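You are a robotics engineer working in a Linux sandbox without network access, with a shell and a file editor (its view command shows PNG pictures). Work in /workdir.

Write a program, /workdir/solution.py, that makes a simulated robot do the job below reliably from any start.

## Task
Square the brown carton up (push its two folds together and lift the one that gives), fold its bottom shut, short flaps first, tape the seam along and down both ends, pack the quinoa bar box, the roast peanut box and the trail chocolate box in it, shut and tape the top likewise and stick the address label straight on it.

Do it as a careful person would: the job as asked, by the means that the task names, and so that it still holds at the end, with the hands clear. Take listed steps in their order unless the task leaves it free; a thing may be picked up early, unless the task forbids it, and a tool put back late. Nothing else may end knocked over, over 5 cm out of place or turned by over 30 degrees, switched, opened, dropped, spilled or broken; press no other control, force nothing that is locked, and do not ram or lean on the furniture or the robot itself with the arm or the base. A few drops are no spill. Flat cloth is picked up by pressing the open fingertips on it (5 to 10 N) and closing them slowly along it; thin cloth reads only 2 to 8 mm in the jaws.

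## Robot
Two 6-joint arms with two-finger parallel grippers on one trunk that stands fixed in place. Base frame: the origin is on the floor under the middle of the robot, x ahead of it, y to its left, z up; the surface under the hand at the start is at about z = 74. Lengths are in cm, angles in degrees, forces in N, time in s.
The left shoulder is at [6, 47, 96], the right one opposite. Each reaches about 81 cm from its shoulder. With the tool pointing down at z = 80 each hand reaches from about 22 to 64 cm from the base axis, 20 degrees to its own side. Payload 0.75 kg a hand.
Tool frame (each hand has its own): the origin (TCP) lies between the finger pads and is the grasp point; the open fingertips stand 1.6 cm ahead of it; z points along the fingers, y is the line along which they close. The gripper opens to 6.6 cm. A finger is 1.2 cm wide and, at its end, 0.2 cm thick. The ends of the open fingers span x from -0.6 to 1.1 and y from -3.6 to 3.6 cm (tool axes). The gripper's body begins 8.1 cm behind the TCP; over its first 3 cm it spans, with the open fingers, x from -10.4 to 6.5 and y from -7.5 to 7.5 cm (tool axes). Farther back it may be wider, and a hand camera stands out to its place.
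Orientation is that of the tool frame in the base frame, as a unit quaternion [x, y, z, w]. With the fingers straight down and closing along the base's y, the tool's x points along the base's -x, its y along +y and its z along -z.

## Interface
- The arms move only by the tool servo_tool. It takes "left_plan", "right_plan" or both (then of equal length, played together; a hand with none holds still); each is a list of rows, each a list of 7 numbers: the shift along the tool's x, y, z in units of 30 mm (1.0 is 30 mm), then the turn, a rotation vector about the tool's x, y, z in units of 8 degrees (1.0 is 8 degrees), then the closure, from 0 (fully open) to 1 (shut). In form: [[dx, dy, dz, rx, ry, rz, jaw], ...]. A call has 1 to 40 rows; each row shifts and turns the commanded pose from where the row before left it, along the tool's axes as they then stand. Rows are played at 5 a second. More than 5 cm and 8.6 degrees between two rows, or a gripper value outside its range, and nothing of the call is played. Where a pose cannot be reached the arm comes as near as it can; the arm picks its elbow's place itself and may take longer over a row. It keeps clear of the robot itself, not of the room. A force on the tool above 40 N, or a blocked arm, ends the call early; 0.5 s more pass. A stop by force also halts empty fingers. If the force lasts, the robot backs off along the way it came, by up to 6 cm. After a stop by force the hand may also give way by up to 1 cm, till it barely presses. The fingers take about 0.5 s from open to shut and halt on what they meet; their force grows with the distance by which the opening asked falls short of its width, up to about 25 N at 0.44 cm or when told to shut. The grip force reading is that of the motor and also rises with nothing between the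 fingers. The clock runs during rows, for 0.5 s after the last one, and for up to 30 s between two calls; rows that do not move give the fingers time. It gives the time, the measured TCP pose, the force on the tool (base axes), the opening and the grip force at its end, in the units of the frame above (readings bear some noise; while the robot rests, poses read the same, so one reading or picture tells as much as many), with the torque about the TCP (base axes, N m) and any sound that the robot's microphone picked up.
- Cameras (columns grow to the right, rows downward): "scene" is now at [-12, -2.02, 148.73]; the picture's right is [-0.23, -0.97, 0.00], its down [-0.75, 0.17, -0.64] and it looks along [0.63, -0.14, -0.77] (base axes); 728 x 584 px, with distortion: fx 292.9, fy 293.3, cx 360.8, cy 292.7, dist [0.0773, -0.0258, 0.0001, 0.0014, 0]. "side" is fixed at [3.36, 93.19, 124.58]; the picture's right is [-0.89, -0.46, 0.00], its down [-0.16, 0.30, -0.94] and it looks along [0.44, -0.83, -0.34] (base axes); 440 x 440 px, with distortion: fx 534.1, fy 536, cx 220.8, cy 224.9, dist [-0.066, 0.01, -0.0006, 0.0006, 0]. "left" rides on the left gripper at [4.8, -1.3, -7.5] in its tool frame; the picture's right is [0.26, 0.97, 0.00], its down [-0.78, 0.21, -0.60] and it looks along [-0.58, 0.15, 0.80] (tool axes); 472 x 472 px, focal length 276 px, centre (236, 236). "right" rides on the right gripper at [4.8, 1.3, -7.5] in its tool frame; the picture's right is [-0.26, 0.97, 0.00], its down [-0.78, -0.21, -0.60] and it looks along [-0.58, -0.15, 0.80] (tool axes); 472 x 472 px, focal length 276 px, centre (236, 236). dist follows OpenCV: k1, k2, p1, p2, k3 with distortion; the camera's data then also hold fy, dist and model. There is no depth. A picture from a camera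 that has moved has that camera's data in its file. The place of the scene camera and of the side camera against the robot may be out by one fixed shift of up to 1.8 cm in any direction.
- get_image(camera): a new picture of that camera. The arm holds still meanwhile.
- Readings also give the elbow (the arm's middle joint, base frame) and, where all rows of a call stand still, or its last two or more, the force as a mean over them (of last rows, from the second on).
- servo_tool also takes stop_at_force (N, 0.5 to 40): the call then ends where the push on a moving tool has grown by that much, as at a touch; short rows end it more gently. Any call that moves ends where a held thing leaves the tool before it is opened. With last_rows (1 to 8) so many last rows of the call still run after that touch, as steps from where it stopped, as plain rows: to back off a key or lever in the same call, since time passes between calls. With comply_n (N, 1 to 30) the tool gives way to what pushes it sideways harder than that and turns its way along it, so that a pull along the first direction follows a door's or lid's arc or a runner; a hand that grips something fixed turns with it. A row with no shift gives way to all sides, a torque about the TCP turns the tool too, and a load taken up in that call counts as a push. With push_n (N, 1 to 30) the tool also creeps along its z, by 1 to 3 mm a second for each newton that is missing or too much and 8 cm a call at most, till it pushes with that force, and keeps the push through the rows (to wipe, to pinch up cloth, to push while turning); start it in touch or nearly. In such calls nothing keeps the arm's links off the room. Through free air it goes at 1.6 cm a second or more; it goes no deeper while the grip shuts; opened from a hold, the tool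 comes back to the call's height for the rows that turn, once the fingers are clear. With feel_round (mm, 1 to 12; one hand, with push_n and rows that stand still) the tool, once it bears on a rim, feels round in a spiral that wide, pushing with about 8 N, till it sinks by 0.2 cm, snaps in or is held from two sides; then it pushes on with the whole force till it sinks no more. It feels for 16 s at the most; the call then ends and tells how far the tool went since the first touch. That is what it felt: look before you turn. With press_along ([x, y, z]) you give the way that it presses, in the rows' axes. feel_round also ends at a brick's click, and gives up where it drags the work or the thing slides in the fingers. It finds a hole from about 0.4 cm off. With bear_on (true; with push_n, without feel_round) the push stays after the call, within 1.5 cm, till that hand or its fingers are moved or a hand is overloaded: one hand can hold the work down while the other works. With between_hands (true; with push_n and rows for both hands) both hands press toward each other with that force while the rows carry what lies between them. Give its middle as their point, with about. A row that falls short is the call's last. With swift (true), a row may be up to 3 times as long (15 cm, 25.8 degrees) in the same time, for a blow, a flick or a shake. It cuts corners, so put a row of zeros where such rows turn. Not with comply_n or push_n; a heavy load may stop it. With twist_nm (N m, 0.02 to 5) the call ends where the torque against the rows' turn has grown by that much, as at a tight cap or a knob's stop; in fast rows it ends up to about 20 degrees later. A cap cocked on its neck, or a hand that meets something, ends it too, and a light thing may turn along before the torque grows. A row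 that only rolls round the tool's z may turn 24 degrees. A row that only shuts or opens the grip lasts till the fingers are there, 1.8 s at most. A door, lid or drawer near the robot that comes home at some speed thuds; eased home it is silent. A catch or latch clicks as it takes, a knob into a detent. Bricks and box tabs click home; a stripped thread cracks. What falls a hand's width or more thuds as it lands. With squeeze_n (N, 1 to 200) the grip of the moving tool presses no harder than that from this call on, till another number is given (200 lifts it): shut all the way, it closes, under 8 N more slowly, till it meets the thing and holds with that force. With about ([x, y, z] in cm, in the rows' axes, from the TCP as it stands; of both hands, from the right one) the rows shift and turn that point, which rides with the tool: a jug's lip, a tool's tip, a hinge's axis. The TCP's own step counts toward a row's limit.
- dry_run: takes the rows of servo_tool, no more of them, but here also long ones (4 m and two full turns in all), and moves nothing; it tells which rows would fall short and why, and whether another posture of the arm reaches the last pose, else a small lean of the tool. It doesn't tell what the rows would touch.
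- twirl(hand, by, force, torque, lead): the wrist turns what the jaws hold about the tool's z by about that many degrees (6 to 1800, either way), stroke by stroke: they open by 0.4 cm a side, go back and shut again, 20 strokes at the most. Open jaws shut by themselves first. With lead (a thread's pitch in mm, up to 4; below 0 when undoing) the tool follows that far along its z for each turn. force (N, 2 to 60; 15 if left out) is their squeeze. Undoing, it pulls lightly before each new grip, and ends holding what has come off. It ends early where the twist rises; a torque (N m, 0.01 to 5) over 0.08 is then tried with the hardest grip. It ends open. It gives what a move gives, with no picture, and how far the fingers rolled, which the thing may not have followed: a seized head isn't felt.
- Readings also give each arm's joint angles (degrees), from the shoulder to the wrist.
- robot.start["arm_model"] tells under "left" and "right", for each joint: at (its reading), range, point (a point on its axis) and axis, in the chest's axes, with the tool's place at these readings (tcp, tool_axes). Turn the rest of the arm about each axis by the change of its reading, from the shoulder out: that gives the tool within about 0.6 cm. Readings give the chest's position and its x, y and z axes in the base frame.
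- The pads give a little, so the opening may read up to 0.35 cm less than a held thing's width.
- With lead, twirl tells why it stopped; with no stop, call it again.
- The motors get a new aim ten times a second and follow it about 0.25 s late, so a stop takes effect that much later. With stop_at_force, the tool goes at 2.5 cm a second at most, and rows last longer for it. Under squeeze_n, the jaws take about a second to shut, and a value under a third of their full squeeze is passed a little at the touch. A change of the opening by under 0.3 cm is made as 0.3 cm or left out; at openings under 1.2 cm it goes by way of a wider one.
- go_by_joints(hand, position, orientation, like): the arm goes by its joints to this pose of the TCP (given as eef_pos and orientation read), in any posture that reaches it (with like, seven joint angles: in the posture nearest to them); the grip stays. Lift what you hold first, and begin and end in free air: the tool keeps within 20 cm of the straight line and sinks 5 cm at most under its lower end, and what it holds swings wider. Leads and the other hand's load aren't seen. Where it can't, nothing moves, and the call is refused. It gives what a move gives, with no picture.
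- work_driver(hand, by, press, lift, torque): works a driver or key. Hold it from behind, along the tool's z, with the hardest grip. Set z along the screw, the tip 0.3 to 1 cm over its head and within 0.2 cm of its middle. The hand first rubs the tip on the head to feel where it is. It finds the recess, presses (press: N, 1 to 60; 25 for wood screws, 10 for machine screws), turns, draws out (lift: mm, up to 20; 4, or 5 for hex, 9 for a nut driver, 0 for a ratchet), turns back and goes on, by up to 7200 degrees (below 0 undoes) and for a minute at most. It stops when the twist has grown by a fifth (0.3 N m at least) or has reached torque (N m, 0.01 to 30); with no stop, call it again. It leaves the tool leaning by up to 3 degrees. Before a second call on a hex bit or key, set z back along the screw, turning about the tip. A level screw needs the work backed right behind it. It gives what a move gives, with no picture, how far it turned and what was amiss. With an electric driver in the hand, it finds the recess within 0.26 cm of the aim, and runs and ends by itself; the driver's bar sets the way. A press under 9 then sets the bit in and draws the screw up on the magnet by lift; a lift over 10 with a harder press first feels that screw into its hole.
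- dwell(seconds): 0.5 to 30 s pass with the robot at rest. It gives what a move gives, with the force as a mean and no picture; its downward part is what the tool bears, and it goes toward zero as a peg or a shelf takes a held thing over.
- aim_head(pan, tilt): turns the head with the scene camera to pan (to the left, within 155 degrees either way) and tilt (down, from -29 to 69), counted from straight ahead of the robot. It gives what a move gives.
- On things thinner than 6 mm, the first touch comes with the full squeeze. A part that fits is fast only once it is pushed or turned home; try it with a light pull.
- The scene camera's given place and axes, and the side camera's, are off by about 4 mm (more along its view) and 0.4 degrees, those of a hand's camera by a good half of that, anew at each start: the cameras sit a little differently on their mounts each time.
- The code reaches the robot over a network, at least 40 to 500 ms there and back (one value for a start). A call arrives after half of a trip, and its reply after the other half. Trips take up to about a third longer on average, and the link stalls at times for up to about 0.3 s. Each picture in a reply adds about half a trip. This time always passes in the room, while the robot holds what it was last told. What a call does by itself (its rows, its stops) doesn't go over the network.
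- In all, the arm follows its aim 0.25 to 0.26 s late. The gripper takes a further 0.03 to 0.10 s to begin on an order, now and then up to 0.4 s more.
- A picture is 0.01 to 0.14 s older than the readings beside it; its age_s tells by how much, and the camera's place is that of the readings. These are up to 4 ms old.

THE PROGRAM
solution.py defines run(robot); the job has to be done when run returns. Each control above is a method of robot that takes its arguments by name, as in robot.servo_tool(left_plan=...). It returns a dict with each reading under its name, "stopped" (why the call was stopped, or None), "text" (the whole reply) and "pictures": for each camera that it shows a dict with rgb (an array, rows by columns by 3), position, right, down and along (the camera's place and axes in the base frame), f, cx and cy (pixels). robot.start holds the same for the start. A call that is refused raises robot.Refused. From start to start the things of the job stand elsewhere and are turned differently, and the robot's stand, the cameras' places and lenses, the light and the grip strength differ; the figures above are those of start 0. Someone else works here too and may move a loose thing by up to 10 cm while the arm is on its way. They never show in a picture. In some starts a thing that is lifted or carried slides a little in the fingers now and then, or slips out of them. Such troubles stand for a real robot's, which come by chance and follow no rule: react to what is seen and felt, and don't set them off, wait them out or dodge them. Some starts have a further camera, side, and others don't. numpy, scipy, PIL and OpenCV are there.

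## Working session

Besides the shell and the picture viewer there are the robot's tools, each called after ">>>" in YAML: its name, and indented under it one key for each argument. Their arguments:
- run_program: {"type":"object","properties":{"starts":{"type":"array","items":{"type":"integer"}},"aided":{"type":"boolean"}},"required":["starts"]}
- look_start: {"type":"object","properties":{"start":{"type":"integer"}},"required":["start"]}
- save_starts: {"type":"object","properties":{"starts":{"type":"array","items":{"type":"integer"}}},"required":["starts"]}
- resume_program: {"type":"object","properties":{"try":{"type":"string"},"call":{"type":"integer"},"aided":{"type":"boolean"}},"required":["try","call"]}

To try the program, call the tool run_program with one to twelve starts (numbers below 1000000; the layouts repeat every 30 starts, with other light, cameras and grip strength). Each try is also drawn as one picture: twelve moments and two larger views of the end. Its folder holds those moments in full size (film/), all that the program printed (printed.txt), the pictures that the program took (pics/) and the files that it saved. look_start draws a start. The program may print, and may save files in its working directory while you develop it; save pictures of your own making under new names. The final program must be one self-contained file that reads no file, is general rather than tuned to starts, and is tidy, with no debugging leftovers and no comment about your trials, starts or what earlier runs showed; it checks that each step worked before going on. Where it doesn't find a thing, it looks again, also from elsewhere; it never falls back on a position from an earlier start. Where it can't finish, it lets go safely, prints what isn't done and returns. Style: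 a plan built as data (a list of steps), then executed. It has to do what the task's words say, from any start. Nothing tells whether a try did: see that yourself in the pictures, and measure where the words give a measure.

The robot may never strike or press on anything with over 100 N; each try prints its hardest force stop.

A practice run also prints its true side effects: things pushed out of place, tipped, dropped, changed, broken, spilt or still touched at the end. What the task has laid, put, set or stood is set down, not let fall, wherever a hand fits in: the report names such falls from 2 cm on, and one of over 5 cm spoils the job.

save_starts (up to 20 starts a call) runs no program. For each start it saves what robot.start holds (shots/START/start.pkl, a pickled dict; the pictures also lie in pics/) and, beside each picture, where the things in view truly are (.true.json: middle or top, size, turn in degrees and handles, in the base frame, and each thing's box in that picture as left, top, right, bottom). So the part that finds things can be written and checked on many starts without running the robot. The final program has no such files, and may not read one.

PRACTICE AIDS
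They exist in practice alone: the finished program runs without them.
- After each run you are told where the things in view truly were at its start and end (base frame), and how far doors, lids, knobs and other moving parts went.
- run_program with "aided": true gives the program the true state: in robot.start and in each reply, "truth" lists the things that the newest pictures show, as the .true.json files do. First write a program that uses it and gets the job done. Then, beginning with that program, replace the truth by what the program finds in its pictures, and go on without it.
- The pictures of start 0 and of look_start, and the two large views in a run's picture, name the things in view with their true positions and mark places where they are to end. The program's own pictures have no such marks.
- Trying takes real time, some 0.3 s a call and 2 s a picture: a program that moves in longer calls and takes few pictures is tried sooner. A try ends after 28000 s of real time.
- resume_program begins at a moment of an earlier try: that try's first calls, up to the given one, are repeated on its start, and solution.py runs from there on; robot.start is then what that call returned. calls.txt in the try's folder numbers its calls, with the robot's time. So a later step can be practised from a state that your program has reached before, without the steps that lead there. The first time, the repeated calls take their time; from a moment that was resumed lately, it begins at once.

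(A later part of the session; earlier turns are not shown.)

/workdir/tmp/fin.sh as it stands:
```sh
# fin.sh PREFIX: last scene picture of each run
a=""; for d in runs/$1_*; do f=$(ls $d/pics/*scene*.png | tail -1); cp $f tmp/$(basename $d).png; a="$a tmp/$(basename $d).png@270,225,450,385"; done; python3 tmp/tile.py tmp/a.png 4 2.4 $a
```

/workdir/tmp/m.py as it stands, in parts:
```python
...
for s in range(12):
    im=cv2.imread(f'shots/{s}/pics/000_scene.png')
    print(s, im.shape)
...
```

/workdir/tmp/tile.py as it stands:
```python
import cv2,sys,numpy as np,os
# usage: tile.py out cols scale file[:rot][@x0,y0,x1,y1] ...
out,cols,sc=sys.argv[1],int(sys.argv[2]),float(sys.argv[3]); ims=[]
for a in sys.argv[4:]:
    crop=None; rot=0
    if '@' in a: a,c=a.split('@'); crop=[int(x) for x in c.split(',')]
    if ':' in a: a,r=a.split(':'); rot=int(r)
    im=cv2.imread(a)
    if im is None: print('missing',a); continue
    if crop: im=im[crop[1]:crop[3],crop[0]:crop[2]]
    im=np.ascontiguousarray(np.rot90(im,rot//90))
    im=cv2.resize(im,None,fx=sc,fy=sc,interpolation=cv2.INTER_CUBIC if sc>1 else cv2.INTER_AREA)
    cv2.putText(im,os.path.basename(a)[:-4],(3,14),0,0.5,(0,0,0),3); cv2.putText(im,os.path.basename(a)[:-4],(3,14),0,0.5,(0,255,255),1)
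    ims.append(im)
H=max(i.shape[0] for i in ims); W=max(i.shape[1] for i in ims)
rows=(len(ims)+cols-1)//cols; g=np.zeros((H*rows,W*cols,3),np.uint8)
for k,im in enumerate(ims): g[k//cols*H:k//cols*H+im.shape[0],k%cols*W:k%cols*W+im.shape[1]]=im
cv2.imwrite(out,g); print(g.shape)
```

```bash
cd /workdir; cat src_127/[0-8]*.py | cmp - solution.py && echo "solution.py is the tested file"; sh tmp/fin.sh 127; cp tmp/a.png tmp/fin127.png; for r in runs/127_*; do echo "$(basename $r): $(ls $r/pics | grep png | grep -v '^000' | tail -n +18 | sed 's/_scene.png/s/; s/_left.png/L/; s/_right.png/R/' | tr '\n' ' ')"; done; grep -n "print(\|open(\|pickle\|imwrite\|truth\|^import\|^from" solution.py
```

```text
solution.py is the tested file
(1152, 1728, 3)
127_start902: 036s 037s 038s 039s 040s 041s 042s 043s 046L 058s 059s 062L 074s 075s 085s 087L 098s 099s 110s 111s 122s 134s 141s 142s 143s 155s 156s 166s 177s 186s 202s 218s 234s 242s 271s 272s 275s 276s 279R 287s 295s 304s 329s 330s 332R 334s 344s 355s 365s 366s 368L 377L 379s 380s 382L 391L 393s 394s 396L 405L 407s 417s 425s 440s 455s 470s 478s 507s 508s 511s 512s 515R 523s 531s 540s 565s 566s 568R 570s 571s 579s 592s 
127_start904: 035s 036s 037s 038s 039s 040s 041s 042s 045L 057s 058s 061L 073s 074s 084s 086L 097s 098s 109s 110s 121s 133s 134s 144s 155s 164s 180s 197s 213s 221s 251s 252s 259s 260s 263s 264s 266R 274s 282s 291s 317s 318s 320R 322s 332s 344s 354s 355s 357L 366L 368s 369s 371L 380L 382s 383s 385L 394L 396s 406s 414s 429s 444s 459s 467s 495s 496s 499s 500s 503R 511s 519s 528s 553s 554s 556R 558s 559s 565s 577s 
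127_start906: 039s 040s 041s 042s 043s 044s 045s 046s 049L 061s 062s 070s 073L 084s 085s 094s 096L 108s 110L 121s 122s 133s 144s 145s 155s 167s 168s 178s 189s 198s 214s 230s 246s 254s 282s 283s 286s 287s 289R 297s 305s 314s 339s 340s 342R 344s 354s 365s 375s 376s 378L 387L 389s 390s 392L 401L 403s 404s 406L 415L 417s 427s 435s 450s 465s 480s 488s 515s 516s 519s 520s 522R 530s 538s 547s 572s 573s 575R 577s 578s 584s 597s 
127_start908: 035s 036s 037s 038s 039s 040s 041s 042s 045L 057s 058s 061L 073s 074s 077L 088s 089s 101s 102s 113s 114s 125s 137s 138s 148s 159s 168s 184s 200s 216s 224s 258s 259s 262s 263s 265R 273s 281s 290s 320s 321s 323R 325s 335s 346s 356s 357s 359L 368L 370s 371s 373L 382L 384s 385s 387L 396L 398s 408s 416s 431s 446s 461s 469s 497s 498s 501s 502s 504R 512s 520s 529s 554s 555s 557R 559s 560s 566s 579s 
127_start910: 035s 036s 037s 038s 039s 040s 041s 042s 045L 057s 058s 061L 072s 073s 083s 086L 096s 097s 108s 109s 120s 132s 133s 143s 154s 163s 179s 195s 211s 219s 250s 251s 258s 259s 262s 263s 265R 274s 282s 291s 317s 318s 320R 322s 332s 344s 354s 355s 357L 366L 368s 369s 371L 380L 382s 383s 385L 394L 396s 406s 414s 429s 444s 459s 467s 496s 497s 500s 501s 504R 512s 520s 529s 543s 559s 560s 562R 564s 565s 573s 585s 
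127_start912: 037s 038s 039s 040s 041s 042s 043s 044s 047L 059s 060s 063L 074s 075s 083s 085L 096s 097s 108s 109s 120s 132s 133s 143s 154s 163s 179s 195s 211s 219s 248s 249s 256s 257s 260s 261s 264R 273s 281s 290s 316s 317s 319R 321s 331s 342s 352s 353s 355L 364L 366s 367s 369L 382s 384L 386s 388L 397L 399s 400s 402L 407s 409L 418L 420s 430s 438s 453s 468s 483s 491s 520s 521s 524s 525s 528R 536s 544s 553s 579s 580s 582R 584s 585s 593s 606s 
127_start914: 035s 036s 037s 038s 039s 040s 041s 042s 045L 057s 058s 061L 072s 073s 081s 084L 094s 095s 107s 118s 119s 130s 142s 143s 153s 164s 173s 189s 205s 221s 229s 263s 264s 267s 268s 270R 278s 286s 295s 319s 320s 322R 324s 334s 345s 355s 356s 358L 367L 369s 370s 372L 381L 383s 384s 386L 395L 397s 407s 415s 430s 445s 460s 468s 497s 498s 501s 502s 504R 512s 520s 529s 553s 554s 556R 558s 559s 567s 580s 
127_start917: 037s 038s 039s 040s 041s 042s 043s 044s 047L 059s 060s 063L 074s 075s 083s 086L 096s 097s 108s 119s 120s 131s 143s 144s 154s 165s 174s 190s 206s 222s 230s 259s 260s 263s 264s 266R 274s 282s 291s 315s 316s 318R 320s 330s 341s 351s 352s 354L 363L 365s 366s 368L 377L 379s 380s 382L 391L 393s 403s 411s 426s 441s 456s 464s 490s 491s 494s 495s 497R 505s 513s 522s 546s 547s 549R 551s 552s 558s 570s 
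127_start919: 036s 037s 038s 039s 040s 041s 042s 043s 046L 058s 059s 067s 070L 081s 082s 090s 098s 100L 111s 112s 123s 124s 135s 147s 148s 158s 169s 178s 194s 210s 226s 234s 264s 265s 268s 269s 271R 279s 287s 296s 321s 322s 324R 326s 336s 348s 358s 359s 361L 370L 372s 373s 375L 384L 386s 387s 389L 398L 400s 410s 418s 433s 448s 463s 471s 497s 498s 501s 502s 504R 512s 520s 529s 554s 555s 557R 559s 560s 564s 572s 584s 
127_start921: 035s 036s 037s 038s 039s 040s 041s 042s 045L 057s 058s 061L 073s 074s 084s 087L 097s 098s 109s 110s 121s 133s 134s 144s 155s 164s 180s 196s 212s 220s 250s 251s 254s 255s 257R 265s 273s 282s 288s 316s 317s 319R 321s 332s 343s 353s 354s 356L 366s 368L 370s 372L 381L 383s 384s 386L 395L 397s 398s 400L 409L 411s 421s 429s 444s 459s 474s 482s 511s 512s 515s 516s 518R 526s 534s 543s 567s 568s 570R 572s 573s 581s 594s 
127_start930: 038s 039s 040s 041s 042s 043s 044s 045s 048L 060s 061s 064L 075s 076s 085s 087L 098s 099s 110s 121s 122s 133s 145s 146s 156s 167s 176s 192s 208s 224s 232s 260s 261s 264s 265s 267R 275s 283s 292s 319s 320s 322R 324s 334s 345s 355s 356s 358L 367L 369s 370s 372L 381L 383s 384s 386L 395L 397s 407s 415s 430s 445s 460s 468s 494s 495s 498s 499s 501R 509s 517s 526s 553s 554s 556R 558s 559s 565s 578s 
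127_start943: 036s 037s 038s 039s 040s 041s 042s 043s 046L 058s 059s 067s 070L 082s 083s 093s 095L 106s 107s 118s 130s 131s 142s 154s 155s 165s 176s 185s 201s 217s 233s 241s 270s 271s 274s 275s 278R 287s 295s 304s 331s 332s 334R 336s 346s 357s 367s 368s 370L 379L 381s 382s 384L 393L 395s 396s 398L 407L 409s 419s 427s 442s 457s 472s 480s 510s 511s 514s 515s 518R 526s 534s 543s 569s 570s 572R 574s 575s 581s 593s 
5:import re
6:from collections import namedtuple
7:from contextlib import suppress
8:from functools import partial
9:from itertools import product
11:import cv2
12:import numpy as np
13:from scipy.optimize import least_squares, minimize
14:from scipy.spatial.transform import Rotation
2030:            print(f"Stopped because {trouble}.  Not done: {'; '.join(what for what, _ in steps[number:])}.")
2032:    print("The carton is packed, taped and labelled.")
```

View /workdir/tmp/fin127.png

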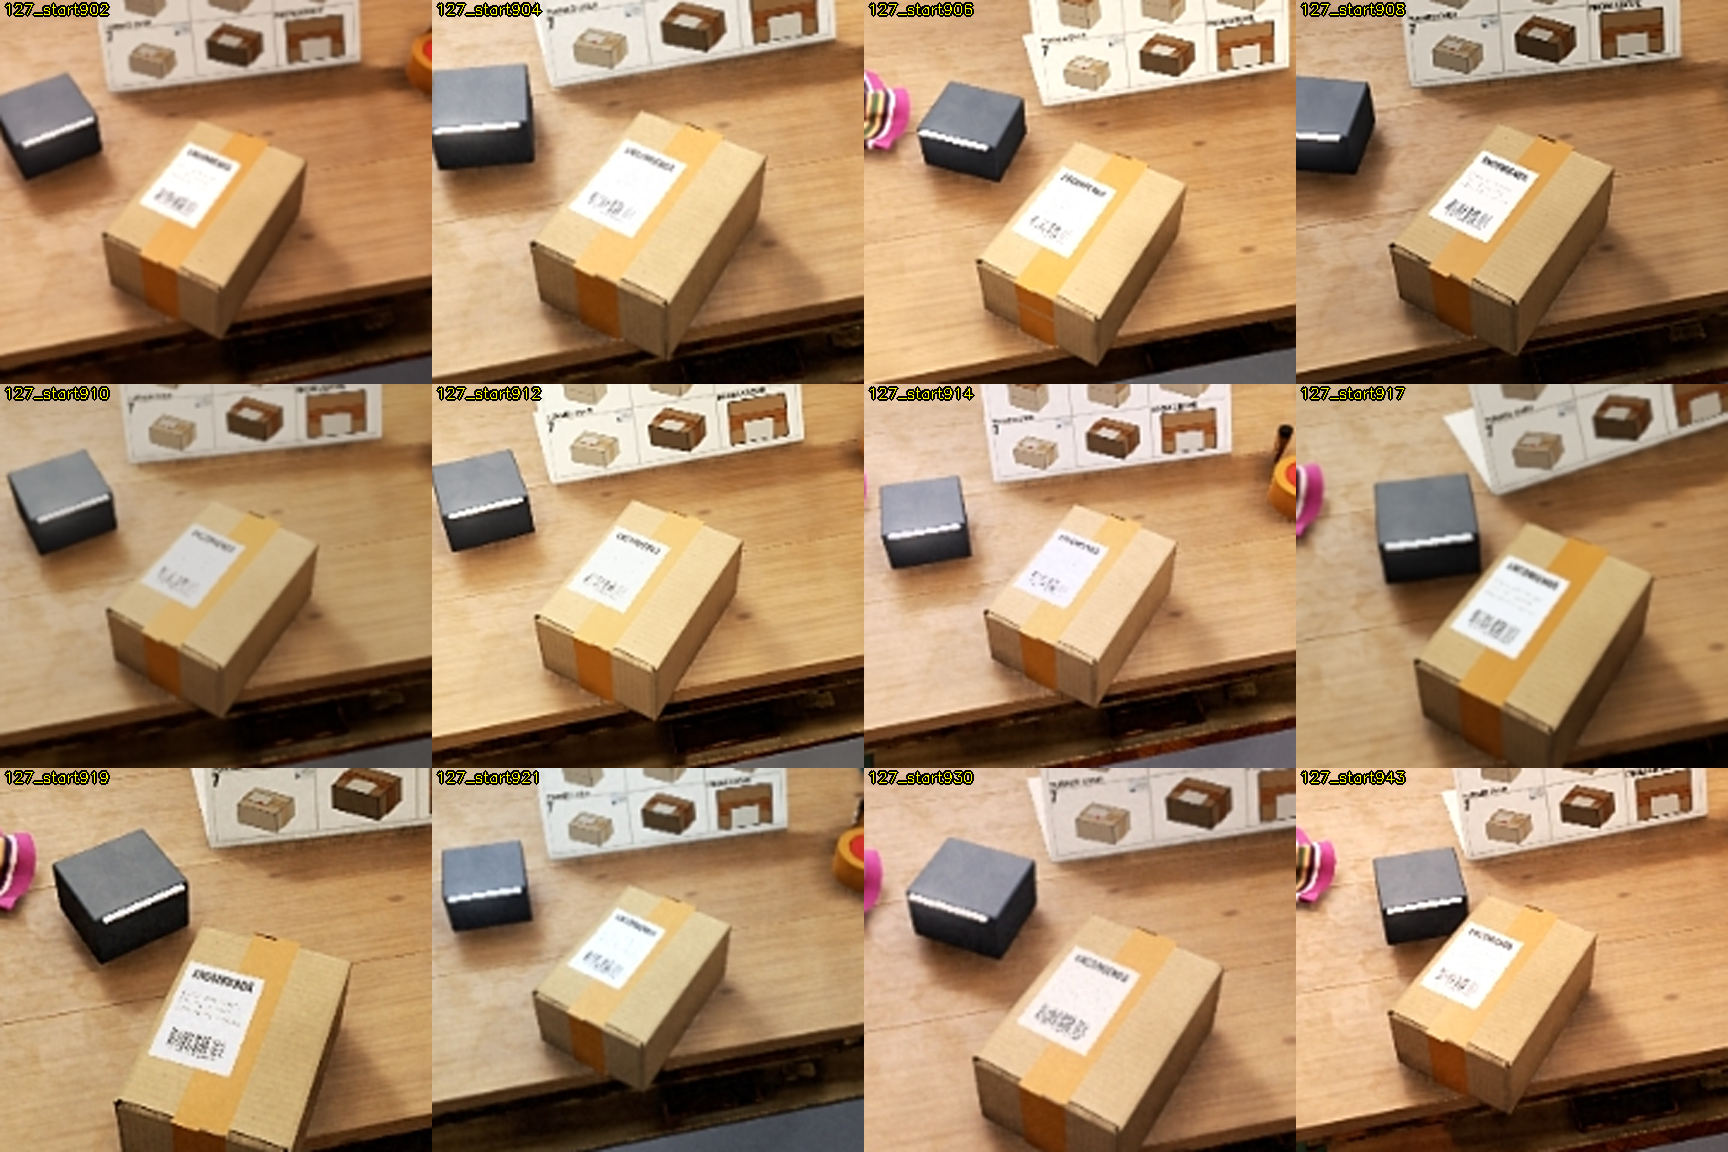

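```bash
cd /workdir && cat src_127/[0-8]*.py | cmp - solution.py && echo same; wc -l solution.py; ls -d */127_start* 127_start* 2>/dev/null
```

```text
same
2032 solution.py
runs/127_start902
runs/127_start904
runs/127_start906
runs/127_start908
runs/127_start910
runs/127_start912
runs/127_start914
runs/127_start917
runs/127_start919
runs/127_start921
runs/127_start930
runs/127_start943
tmp/127_start902.png
tmp/127_start904.png
tmp/127_start906.png
tmp/127_start908.png
tmp/127_start910.png
tmp/127_start912.png
tmp/127_start914.png
tmp/127_start917.png
tmp/127_start919.png
tmp/127_start921.png
tmp/127_start930.png
tmp/127_start943.png
```

```bash
cd /workdir && for s in 912 921 908; do echo == $s; ls runs/127_start$s/pics | grep png | tr '\n' ' '; echo; cat runs/127_start$s/printed.txt | tail -20; grep -n -i -E "stop|force" runs/127_start$s/calls.txt | grep -v stop_at_force | head; done; head -5 runs/127_start912/calls.txt
```

```text
== 912
000_left.png 000_right.png 000_scene.png 000_side.png 004_scene.png 006_left.png 007_right.png 010_left.png 011_right.png 014_left.png 015_right.png 017_left.png 018_right.png 022_left.png 023_right.png 025_left.png 026_right.png 029_left.png 030_right.png 032_left.png 033_right.png 037_scene.png 038_scene.png 039_scene.png 040_scene.png 041_scene.png 042_scene.png 043_scene.png 044_scene.png 047_left.png 059_scene.png 060_scene.png 063_left.png 074_scene.png 075_scene.png 083_scene.png 085_left.png 096_scene.png 097_scene.png 108_scene.png 109_scene.png 120_scene.png 132_scene.png 133_scene.png 143_scene.png 154_scene.png 163_scene.png 179_scene.png 195_scene.png 211_scene.png 219_scene.png 248_scene.png 249_scene.png 256_scene.png 257_scene.png 260_scene.png 261_scene.png 264_right.png 273_scene.png 281_scene.png 290_scene.png 316_scene.png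 317_scene.png 319_right.png 321_scene.png 331_scene.png 342_scene.png 352_scene.png 353_scene.png 355_left.png 364_left.png 366_scene.png 367_scene.png 369_left.png 382_scene.png 384_left.png 386_scene.png 388_left.png 397_left.png 399_scene.png 400_scene.png 402_left.png 407_scene.png 409_left.png 418_left.png 420_scene.png 430_scene.png 438_scene.png 453_scene.png 468_scene.png 483_scene.png 491_scene.png 520_scene.png 521_scene.png 524_scene.png 525_scene.png 528_right.png 536_scene.png 544_scene.png 553_scene.png 579_scene.png 580_scene.png 582_right.png 584_scene.png 585_scene.png 593_scene.png 606_scene.png 
The carton is packed, taped and labelled.
== 921
000_left.png 000_right.png 000_scene.png 000_side.png 004_scene.png 006_left.png 007_right.png 010_left.png 011_right.png 014_left.png 015_right.png 017_left.png 018_right.png 021_left.png 022_right.png 024_left.png 025_right.png 028_left.png 029_right.png 031_left.png 032_right.png 035_scene.png 036_scene.png 037_scene.png 038_scene.png 039_scene.png 040_scene.png 041_scene.png 042_scene.png 045_left.png 057_scene.png 058_scene.png 061_left.png 073_scene.png 074_scene.png 084_scene.png 087_left.png 097_scene.png 098_scene.png 109_scene.png 110_scene.png 121_scene.png 133_scene.png 134_scene.png 144_scene.png 155_scene.png 164_scene.png 180_scene.png 196_scene.png 212_scene.png 220_scene.png 250_scene.png 251_scene.png 254_scene.png 255_scene.png 257_right.png 265_scene.png 273_scene.png 282_scene.png 288_scene.png 316_scene.png 317_scene.png 319_right.png 321_scene.png 332_scene.png 343_scene.png 353_scene.png 354_scene.png 356_left.png 366_scene.png 368_left.png 370_scene.png 372_left.png 381_left.png 383_scene.png 384_scene.png 386_left.png 395_left.png 397_scene.png 398_scene.png 400_left.png 409_left.png 411_scene.png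 421_scene.png 429_scene.png 444_scene.png 459_scene.png 474_scene.png 482_scene.png 511_scene.png 512_scene.png 515_scene.png 516_scene.png 518_right.png 526_scene.png 534_scene.png 543_scene.png 567_scene.png 568_scene.png 570_right.png 572_scene.png 573_scene.png 581_scene.png 594_scene.png 
The carton is packed, taped and labelled.
== 908
000_left.png 000_right.png 000_scene.png 000_side.png 004_scene.png 006_left.png 007_right.png 010_left.png 011_right.png 014_left.png 015_right.png 017_left.png 018_right.png 021_left.png 022_right.png 024_left.png 025_right.png 028_left.png 029_right.png 031_left.png 032_right.png 035_scene.png 036_scene.png 037_scene.png 038_scene.png 039_scene.png 040_scene.png 041_scene.png 042_scene.png 045_left.png 057_scene.png 058_scene.png 061_left.png 073_scene.png 074_scene.png 077_left.png 088_scene.png 089_scene.png 101_scene.png 102_scene.png 113_scene.png 114_scene.png 125_scene.png 137_scene.png 138_scene.png 148_scene.png 159_scene.png 168_scene.png 184_scene.png 200_scene.png 216_scene.png 224_scene.png 258_scene.png 259_scene.png 262_scene.png 263_scene.png 265_right.png 273_scene.png 281_scene.png 290_scene.png 320_scene.png 321_scene.png 323_right.png 325_scene.png 335_scene.png 346_scene.png 356_scene.png 357_scene.png 359_left.png 368_left.png 370_scene.png 371_scene.png 373_left.png 382_left.png 384_scene.png 385_scene.png 387_left.png 396_left.png 398_scene.png 408_scene.png 416_scene.png 431_scene.png 446_scene.png 461_scene.png 469_scene.png 497_scene.png 498_scene.png 501_scene.png 502_scene.png 504_right.png 512_scene.png 520_scene.png 529_scene.png 554_scene.png 555_scene.png 557_right.png 559_scene.png 560_scene.png 566_scene.png 579_scene.png 
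The carton is packed, taped and labelled.
1 1.4 s aim_head
2 6.1 s servo_tool
3 6.3 s get_image
4 10.3 s servo_tool
5 10.5 s get_image
```

```bash
cd /workdir && for s in 902 904 906 908 910 912 914 917 919 921 930 943; do echo $s $(ls runs/127_start$s/pics | grep right.png | tr '\n' ' '); done; cat tmp/tile.py
```

```text
902 000_right.png 007_right.png 011_right.png 015_right.png 018_right.png 023_right.png 026_right.png 030_right.png 033_right.png 279_right.png 332_right.png 515_right.png 568_right.png
904 000_right.png 007_right.png 011_right.png 015_right.png 018_right.png 022_right.png 025_right.png 029_right.png 032_right.png 266_right.png 320_right.png 503_right.png 556_right.png
906 000_right.png 007_right.png 011_right.png 016_right.png 020_right.png 024_right.png 028_right.png 032_right.png 036_right.png 289_right.png 342_right.png 522_right.png 575_right.png
908 000_right.png 007_right.png 011_right.png 015_right.png 018_right.png 022_right.png 025_right.png 029_right.png 032_right.png 265_right.png 323_right.png 504_right.png 557_right.png
910 000_right.png 007_right.png 011_right.png 015_right.png 018_right.png 022_right.png 025_right.png 029_right.png 032_right.png 265_right.png 320_right.png 504_right.png 562_right.png
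912 000_right.png 007_right.png 011_right.png 015_right.png 018_right.png 023_right.png 026_right.png 030_right.png 033_right.png 264_right.png 319_right.png 528_right.png 582_right.png
914 000_right.png 007_right.png 011_right.png 015_right.png 018_right.png 022_right.png 025_right.png 029_right.png 032_right.png 270_right.png 322_right.png 504_right.png 556_right.png
917 000_right.png 007_right.png 011_right.png 015_right.png 019_right.png 023_right.png 026_right.png 030_right.png 034_right.png 266_right.png 318_right.png 497_right.png 549_right.png
919 000_right.png 006_right.png 010_right.png 014_right.png 018_right.png 022_right.png 025_right.png 029_right.png 033_right.png 271_right.png 324_right.png 504_right.png 557_right.png
921 000_right.png 007_right.png 011_right.png 015_right.png 018_right.png 022_right.png 025_right.png 029_right.png 032_right.png 257_right.png 319_right.png 518_right.png 570_right.png
930 000_right.png 007_right.png 011_right.png 015_right.png 019_right.png 023_right.png 026_right.png 031_right.png 035_right.png 267_right.png 322_right.png 501_right.png 556_right.png
943 000_right.png 006_right.png 010_right.png 014_right.png 017_right.png 022_right.png 025_right.png 029_right.png 032_right.png 278_right.png 334_right.png 518_right.png 572_right.png
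import cv2,sys,numpy as np,os
# usage: tile.py out cols scale file[:rot][@x0,y0,x1,y1] ...
out,cols,sc=sys.argv[1],int(sys.argv[2]),float(sys.argv[3]); ims=[]
for a in sys.argv[4:]:
    crop=None; rot=0
    if '@' in a: a,c=a.split('@'); crop=[int(x) for x in c.split(',')]
    if ':' in a: a,r=a.split(':'); rot=int(r)
    im=cv2.imread(a)
    if im is None: print('missing',a); continue
    if crop: im=im[crop[1]:crop[3],crop[0]:crop[2]]
    im=np.ascontiguousarray(np.rot90(im,rot//90))
    im=cv2.resize(im,None,fx=sc,fy=sc,interpolation=cv2.INTER_CUBIC if sc>1 else cv2.INTER_AREA)
    cv2.putText(im,os.path.basename(a)[:-4],(3,14),0,0.5,(0,0,0),3); cv2.putText(im,os.path.basename(a)[:-4],(3,14),0,0.5,(0,255,255),1)
    ims.append(im)
H=max(i.shape[0] for i in ims); W=max(i.shape[1] for i in ims)
rows=(len(ims)+cols-1)//cols; g=np.zeros((H*rows,W*cols,3),np.uint8)
for k,im in enumerate(ims): g[k//cols*H:k//cols*H+im.shape[0],k%cols*W:k%cols*W+im.shape[1]]=im
cv2.imwrite(out,g); print(g.shape)
```

```bash
cd /workdir && A=runs/127_start912/pics; B=runs/127_start921/pics; python3 tmp/tile.py tmp/t.png 4 0.62 $A/367_scene.png $A/369_left.png $A/382_scene.png $A/384_left.png $A/400_scene.png $A/402_left.png $A/407_scene.png $A/418_left.png $B/354_scene.png $B/366_scene.png $B/368_left.png $B/409_left.png; sed -n '367,420p' runs/127_start912/calls.txt | tr '\n' ';'; echo; sed -n '354,382p' runs/127_start921/calls.txt | tr '\n' ';'
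```

```text
(1086, 1804, 3)
367 1079.0 s servo_tool;368 1079.2 s get_image;369 1082.7 s servo_tool;370 1087.4 s servo_tool;371 1089.2 s servo_tool;372 1095.5 s servo_tool;373 1095.7 s get_image;374 1103.0 s servo_tool;375 1103.1 s get_image;376 1106.4 s servo_tool;377 1109.1 s servo_tool;378 1111.2 s servo_tool;379 1116.9 s servo_tool;380 1118.5 s servo_tool;381 1120.9 s servo_tool;382 1122.2 s servo_tool;383 1124.3 s servo_tool;384 1124.5 s get_image;385 1129.8 s servo_tool;386 1130.0 s get_image;387 1137.7 s servo_tool;388 1139.2 s servo_tool;389 1140.6 s servo_tool;390 1146.3 s servo_tool;391 1157.0 s dwell;392 1159.7 s servo_tool;393 1161.4 s servo_tool;394 1162.7 s servo_tool;395 1168.6 s servo_tool;396 1168.8 s get_image;397 1176.7 s servo_tool;398 1178.3 s servo_tool;399 1182.9 s servo_tool;400 1188.8 s servo_tool;401 1190.3 s servo_tool;402 1191.5 s servo_tool;403 1199.4 s servo_tool;404 1199.5 s get_image;405 1206.8 s servo_tool;406 1209.3 s servo_tool;407 1210.4 s servo_tool;408 1211.5 s servo_tool;409 1212.5 s servo_tool;410 1213.6 s servo_tool;411 1214.7 s servo_tool;412 1215.9 s servo_tool;413 1216.9 s servo_tool;414 1218.0 s servo_tool;415 1219.1 s servo_tool;416 1229.8 s dwell;417 1232.3 s servo_tool;418 1237.8 s servo_tool;419 1238.0 s get_image;420 1245.2 s servo_tool;
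354 997.8 s get_image;355 1001.1 s servo_tool;356 1002.7 s servo_tool;357 1004.1 s servo_tool;358 1011.8 s servo_tool;359 1013.4 s servo_tool;360 1015.6 s servo_tool;361 1017.7 s servo_tool;362 1020.5 s servo_tool;363 1020.6 s get_image;364 1025.9 s servo_tool;365 1026.1 s get_image;366 1027.9 s get_image;367 1035.2 s servo_tool;368 1035.3 s get_image;369 1038.5 s servo_tool;370 1040.5 s servo_tool;371 1041.9 s servo_tool;372 1047.5 s servo_tool;373 1048.6 s servo_tool;374 1050.8 s servo_tool;375 1052.0 s servo_tool;376 1054.0 s servo_tool;377 1054.1 s get_image;378 1059.4 s servo_tool;379 1059.5 s get_image;380 1067.0 s servo_tool;381 1068.4 s servo_tool;382 1069.2 s servo_tool;
```

```bash
cd /workdir && F=""; for s in 902 904 906 908 910 912 914 917 919 921 930 943; do L=($(ls runs/127_start$s/pics/*right.png)); n=${#L[@]}; F="$F ${L[$((n-3))]} ${L[$((n-1))]}"; done; python3 tmp/tile.py tmp/t2.png 6 0.65 $F; grep -n "def pack" -A75 solution.py | head -170
```

```text
(1228, 1842, 3)
1199:    def pack(self, name, across, floor, facing, lean):
1200-        """Set a box down in the carton, so far right of the seam and above the table.  The hand leans so that its body fits in."""
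1201-        body, arm = self.body, self.left
1202-        rim, yaw = self.find_seam()
1203-        if self.attempt and self.is_packed(name):
1204-            return
1205-        place, tilt = at_height(rim + heading(yaw + 90) * across, TABLE + floor), turn(heading(yaw), lean)
1206-        over = Pose(rim + heading(yaw + 90) + 4 * Z, frame(heading(yaw + facing, 90 - PITCH), y=heading(yaw + facing + 90)), 0.0)
1207-        if reach("left", [over, Pose(place + 10 * Z, tilt @ over.axes)]) < 2:
1208-            raise Trouble("the carton stands too far from the left hand")
1209-        self.take_box(name, (PITCH,))
1210-        _, width, height = self.things[name].size
1211-        down = Pose(place + tilt @ Z * height + Z * abs(sin(lean)) * width / 2, tilt @ over.axes, 0.0)
1212-        body.go(arm, *self.route(arm, over, self.ceiling() + 1))
1213-        body.go(arm, shifted(down, 5 * Z), step=1.2)
1214-        body.go(arm, shifted(down, 0.2 * Z), step=0.6, free=False)
1215-        del self.things[name], self.put_back[arm]
1216-        body.go(arm, Pose(gap=width + 0.6), Pose(), free=False)
1217-        body.go(arm, backed(down, 1.5, arm.gap), shifted(down, 5 * Z, arm.gap), over._replace(gap=arm.gap), step=1.2, free=False)
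1218-        if not self.is_packed(name):
1219-            raise Trouble(f"the {name} is not in the carton")
1220-
1221-    def is_packed(self, name):
1222-        """Look into the carton from above with the left hand."""
1223-        arm, (rim, yaw) = self.left, self.carton.seam
1224-        over = max((Pose(rim + 5 * Z + 1.3 * heading(yaw + 90), frame(heading(yaw + 90, pitch), y=heading(yaw + 180)), arm.gap)
1225-                    for pitch in (78, 73, 68)), key=lambda pose: min(reach("left", [pose]), 14))
1226-        if np.linalg.norm(arm.pose.p - over.p) > 5:
1227-            self.body.go(arm, *self.route(arm, over))
1228-        view = self.look(arm)
1229-        self.withdraw(arm)
1230-        contents = Block(at_height(rim, TABLE + 4), yaw, vec(LONG, WIDE, 8))
1231-        packed = cover(view, np.cumsum(tinted(view.rgb, BOXES[name][1]), 1), contents.corners()) > 8
1232-        if packed:
1233-            self.things.pop(name, None)
1234-        return packed
1235-
1236-    # ------------------------------------------------------------ squaring the carton
1237-
1238-    def short_of_label(self, fold, yaw=-90):
1239-        """By how much the lying carton's far flaps will pass the label's overhanging edge as they rise."""
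1240-        return ((self.things["label"].corners() - fold) @ heading(yaw + 90)).min() - DEEP / 2 - FLAP
1241-
1242-    def short_of_gun(self, fold, yaw=-90):
1243-        """By how much the right hand will clear the tape gun's handle as it comes down beside the flat carton."""
1244-        gun = self.things["gun"]
1245-        handle = Block(gun.middle + gun.axes @ HANDLE.mean(0), gun.yaw, np.ptp(HANDLE, axis=0))
1246-        return clearance([fold_lift(fold + heading(yaw) * LEEWAY * share, yaw, 2) for share in (-1, 0, 1)], [handle])
1247-
1248-    def flat_spot(self):
1249-        """Where the flat carton's left fold is to lie."""
1250-        spots = [vec(self.corner[0] + 8, min(self.corner[1] - 32, y), TABLE) for y in np.arange(-2, 3, 0.5)]
1251-        spot = max(spots, key=lambda spot: min(self.short_of_gun(spot, -85), 2))
1252-        return spot + X * np.clip(self.short_of_label(spot) - 3, -1.2, 0)
1253-
1254-    def draw_flat(self):
1255-        """Slide the flat carton to where both hands reach its folds."""
1256-        body, goal = self.body, self.flat_spot()
1257-
1258-        def press(arm, fold, yaw, up=0.0, push=np.zeros(3)):
1259-            axes, gap = (frame(heading(-82, 45), x=-Z), 0.0) if arm is self.left else (frame(-Z, y=-heading(yaw)), OPEN)
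1260-            return tip_pose(fold + heading(yaw) * spots[arm] + Z * (1.2 + up), axes, gap, push)
1261-
1262-        for room in (1.2, 1.0, 0.8, 0.5, 0.0):
1263-            fold, yaw, angle = self.find_flat()
1264-            spare = min(fold[0] - self.corner[0] - 4.5, self.short_of_label(fold, yaw) - 0.7, self.short_of_gun(fold, yaw))
1265-            if angle > AJAR or spare > room - self.attempt / 2 and np.linalg.norm(fold - goal) < 2.5 and abs(yaw + 90) < 6:
1266-                return
1267-            spots = {self.left: 2, self.right: 29}
1268-            if reach("left", [press(self.left, fold, yaw, up) for up in (0, 5)]) < 2 or clearance([press(self.left, fold, yaw)], self.others("carton")) < 1:
1269-                spots = {self.right: 19}
1270-            beside = min(fold[1] + max((DEEP / 2 + FLAP) * cos(yaw), -3) - 0.5, goal[1])       # so that the far corner passes the label feeder
1271-            stages = [(fold + (vec(goal[0], beside, TABLE) - fold) * t, yaw - (yaw + 90) * t) for t in (0.3, 0.7, 1)] + [(goal, -90)] * 2
1272-            self.hoped = [Carton(goal - Y * (LONG + WIDE) / 2, LYING, 2)]
1273-            body.move({arm: self.route(arm, press(arm, fold, yaw, 2)) for arm in spots})
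1274-            body.move({arm: [press(arm, fold, yaw), press(arm, fold, yaw, 0, -6 * Z)] for arm in spots}, step=0.6)
```

View /workdir/tmp/t.png

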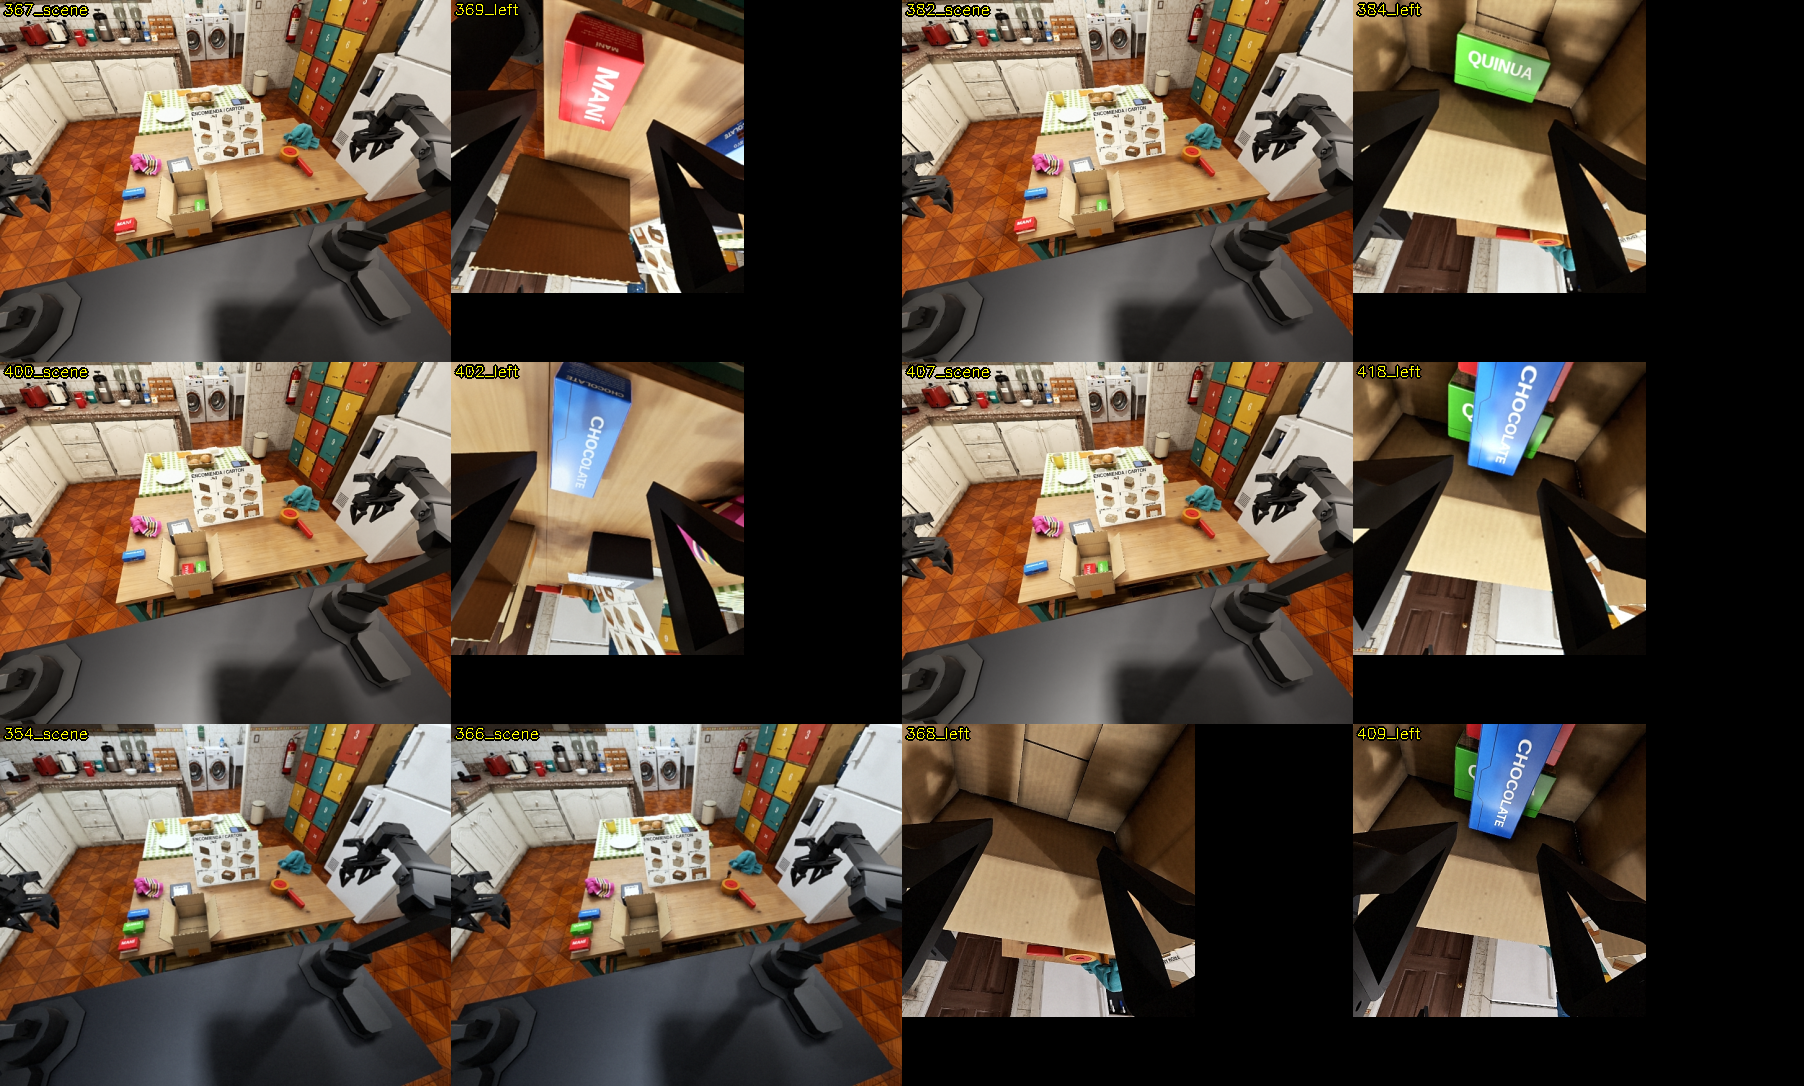

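View /workdir/tmp/t2.png

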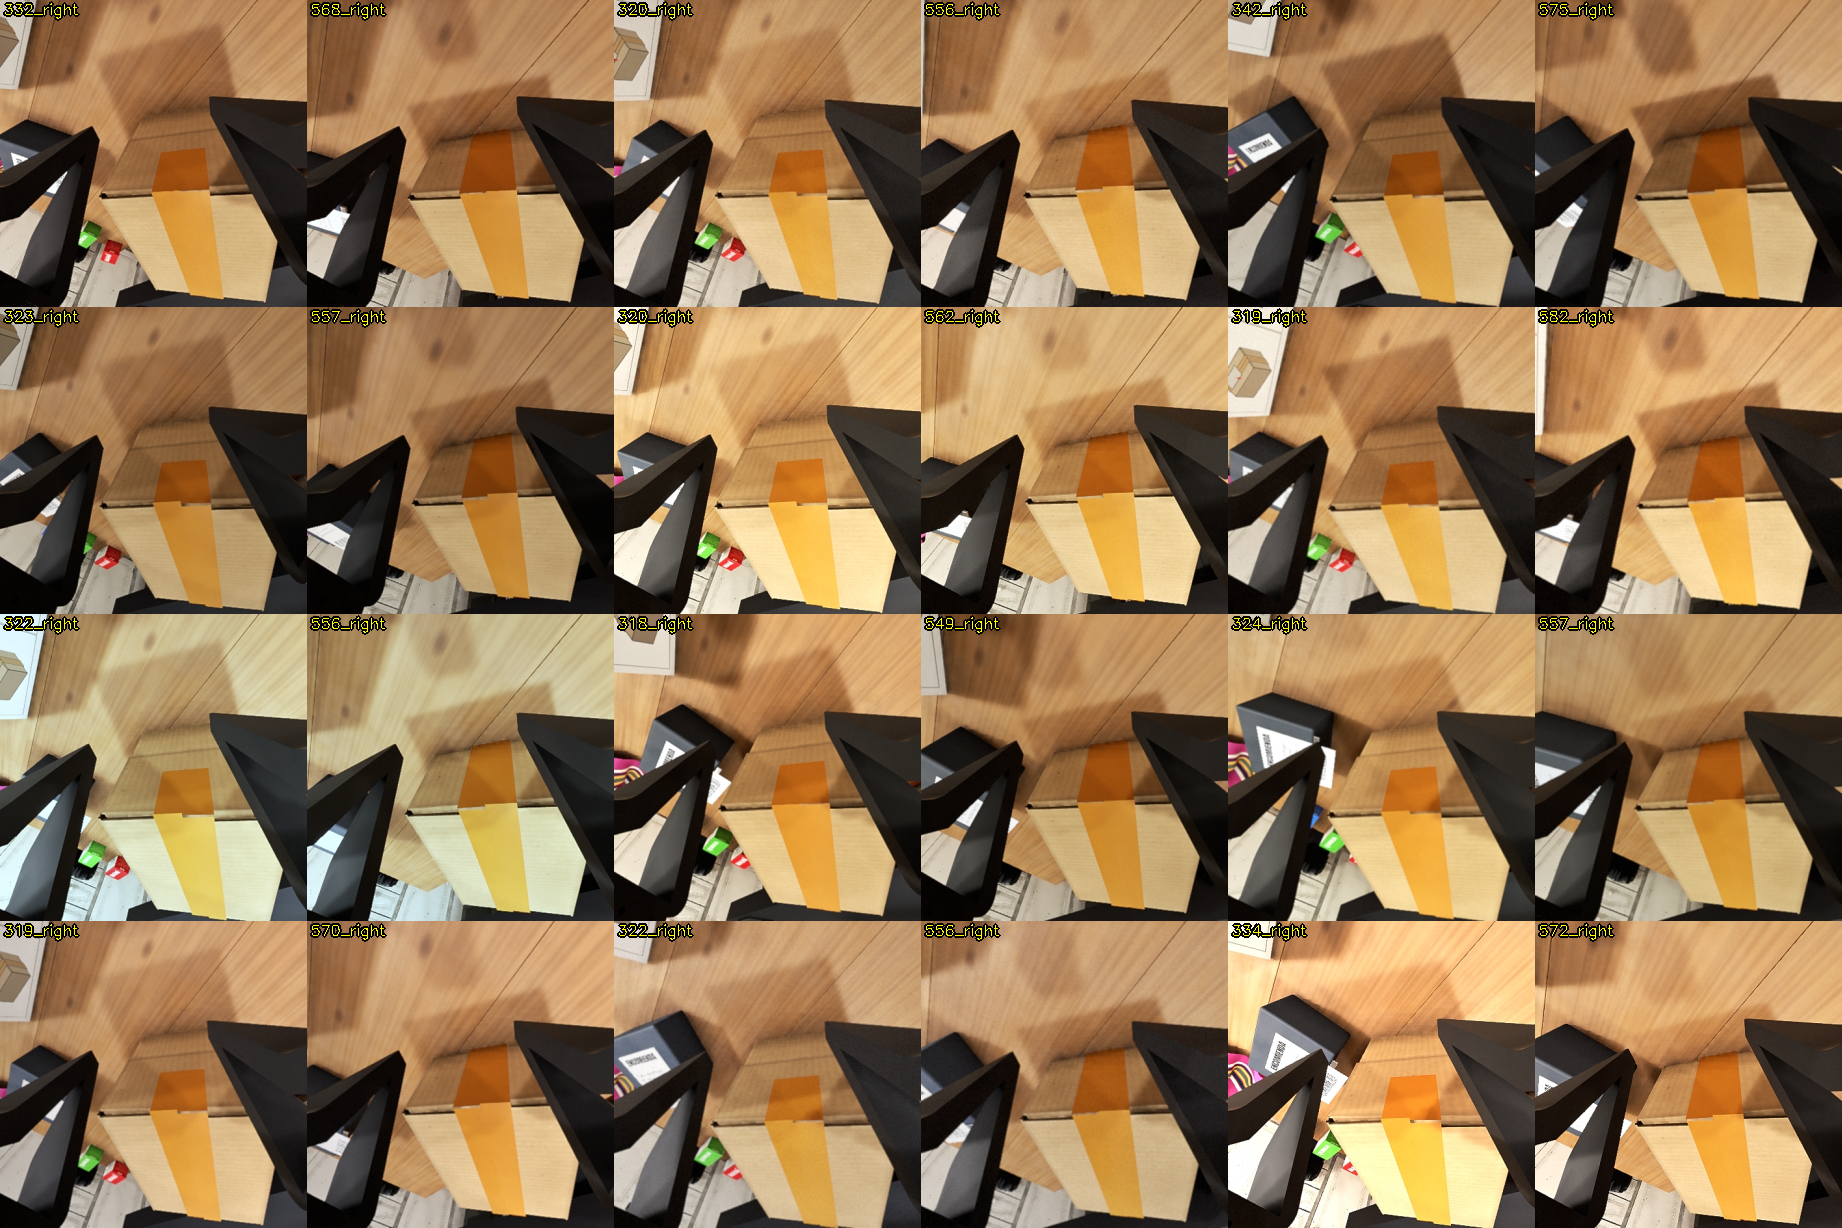

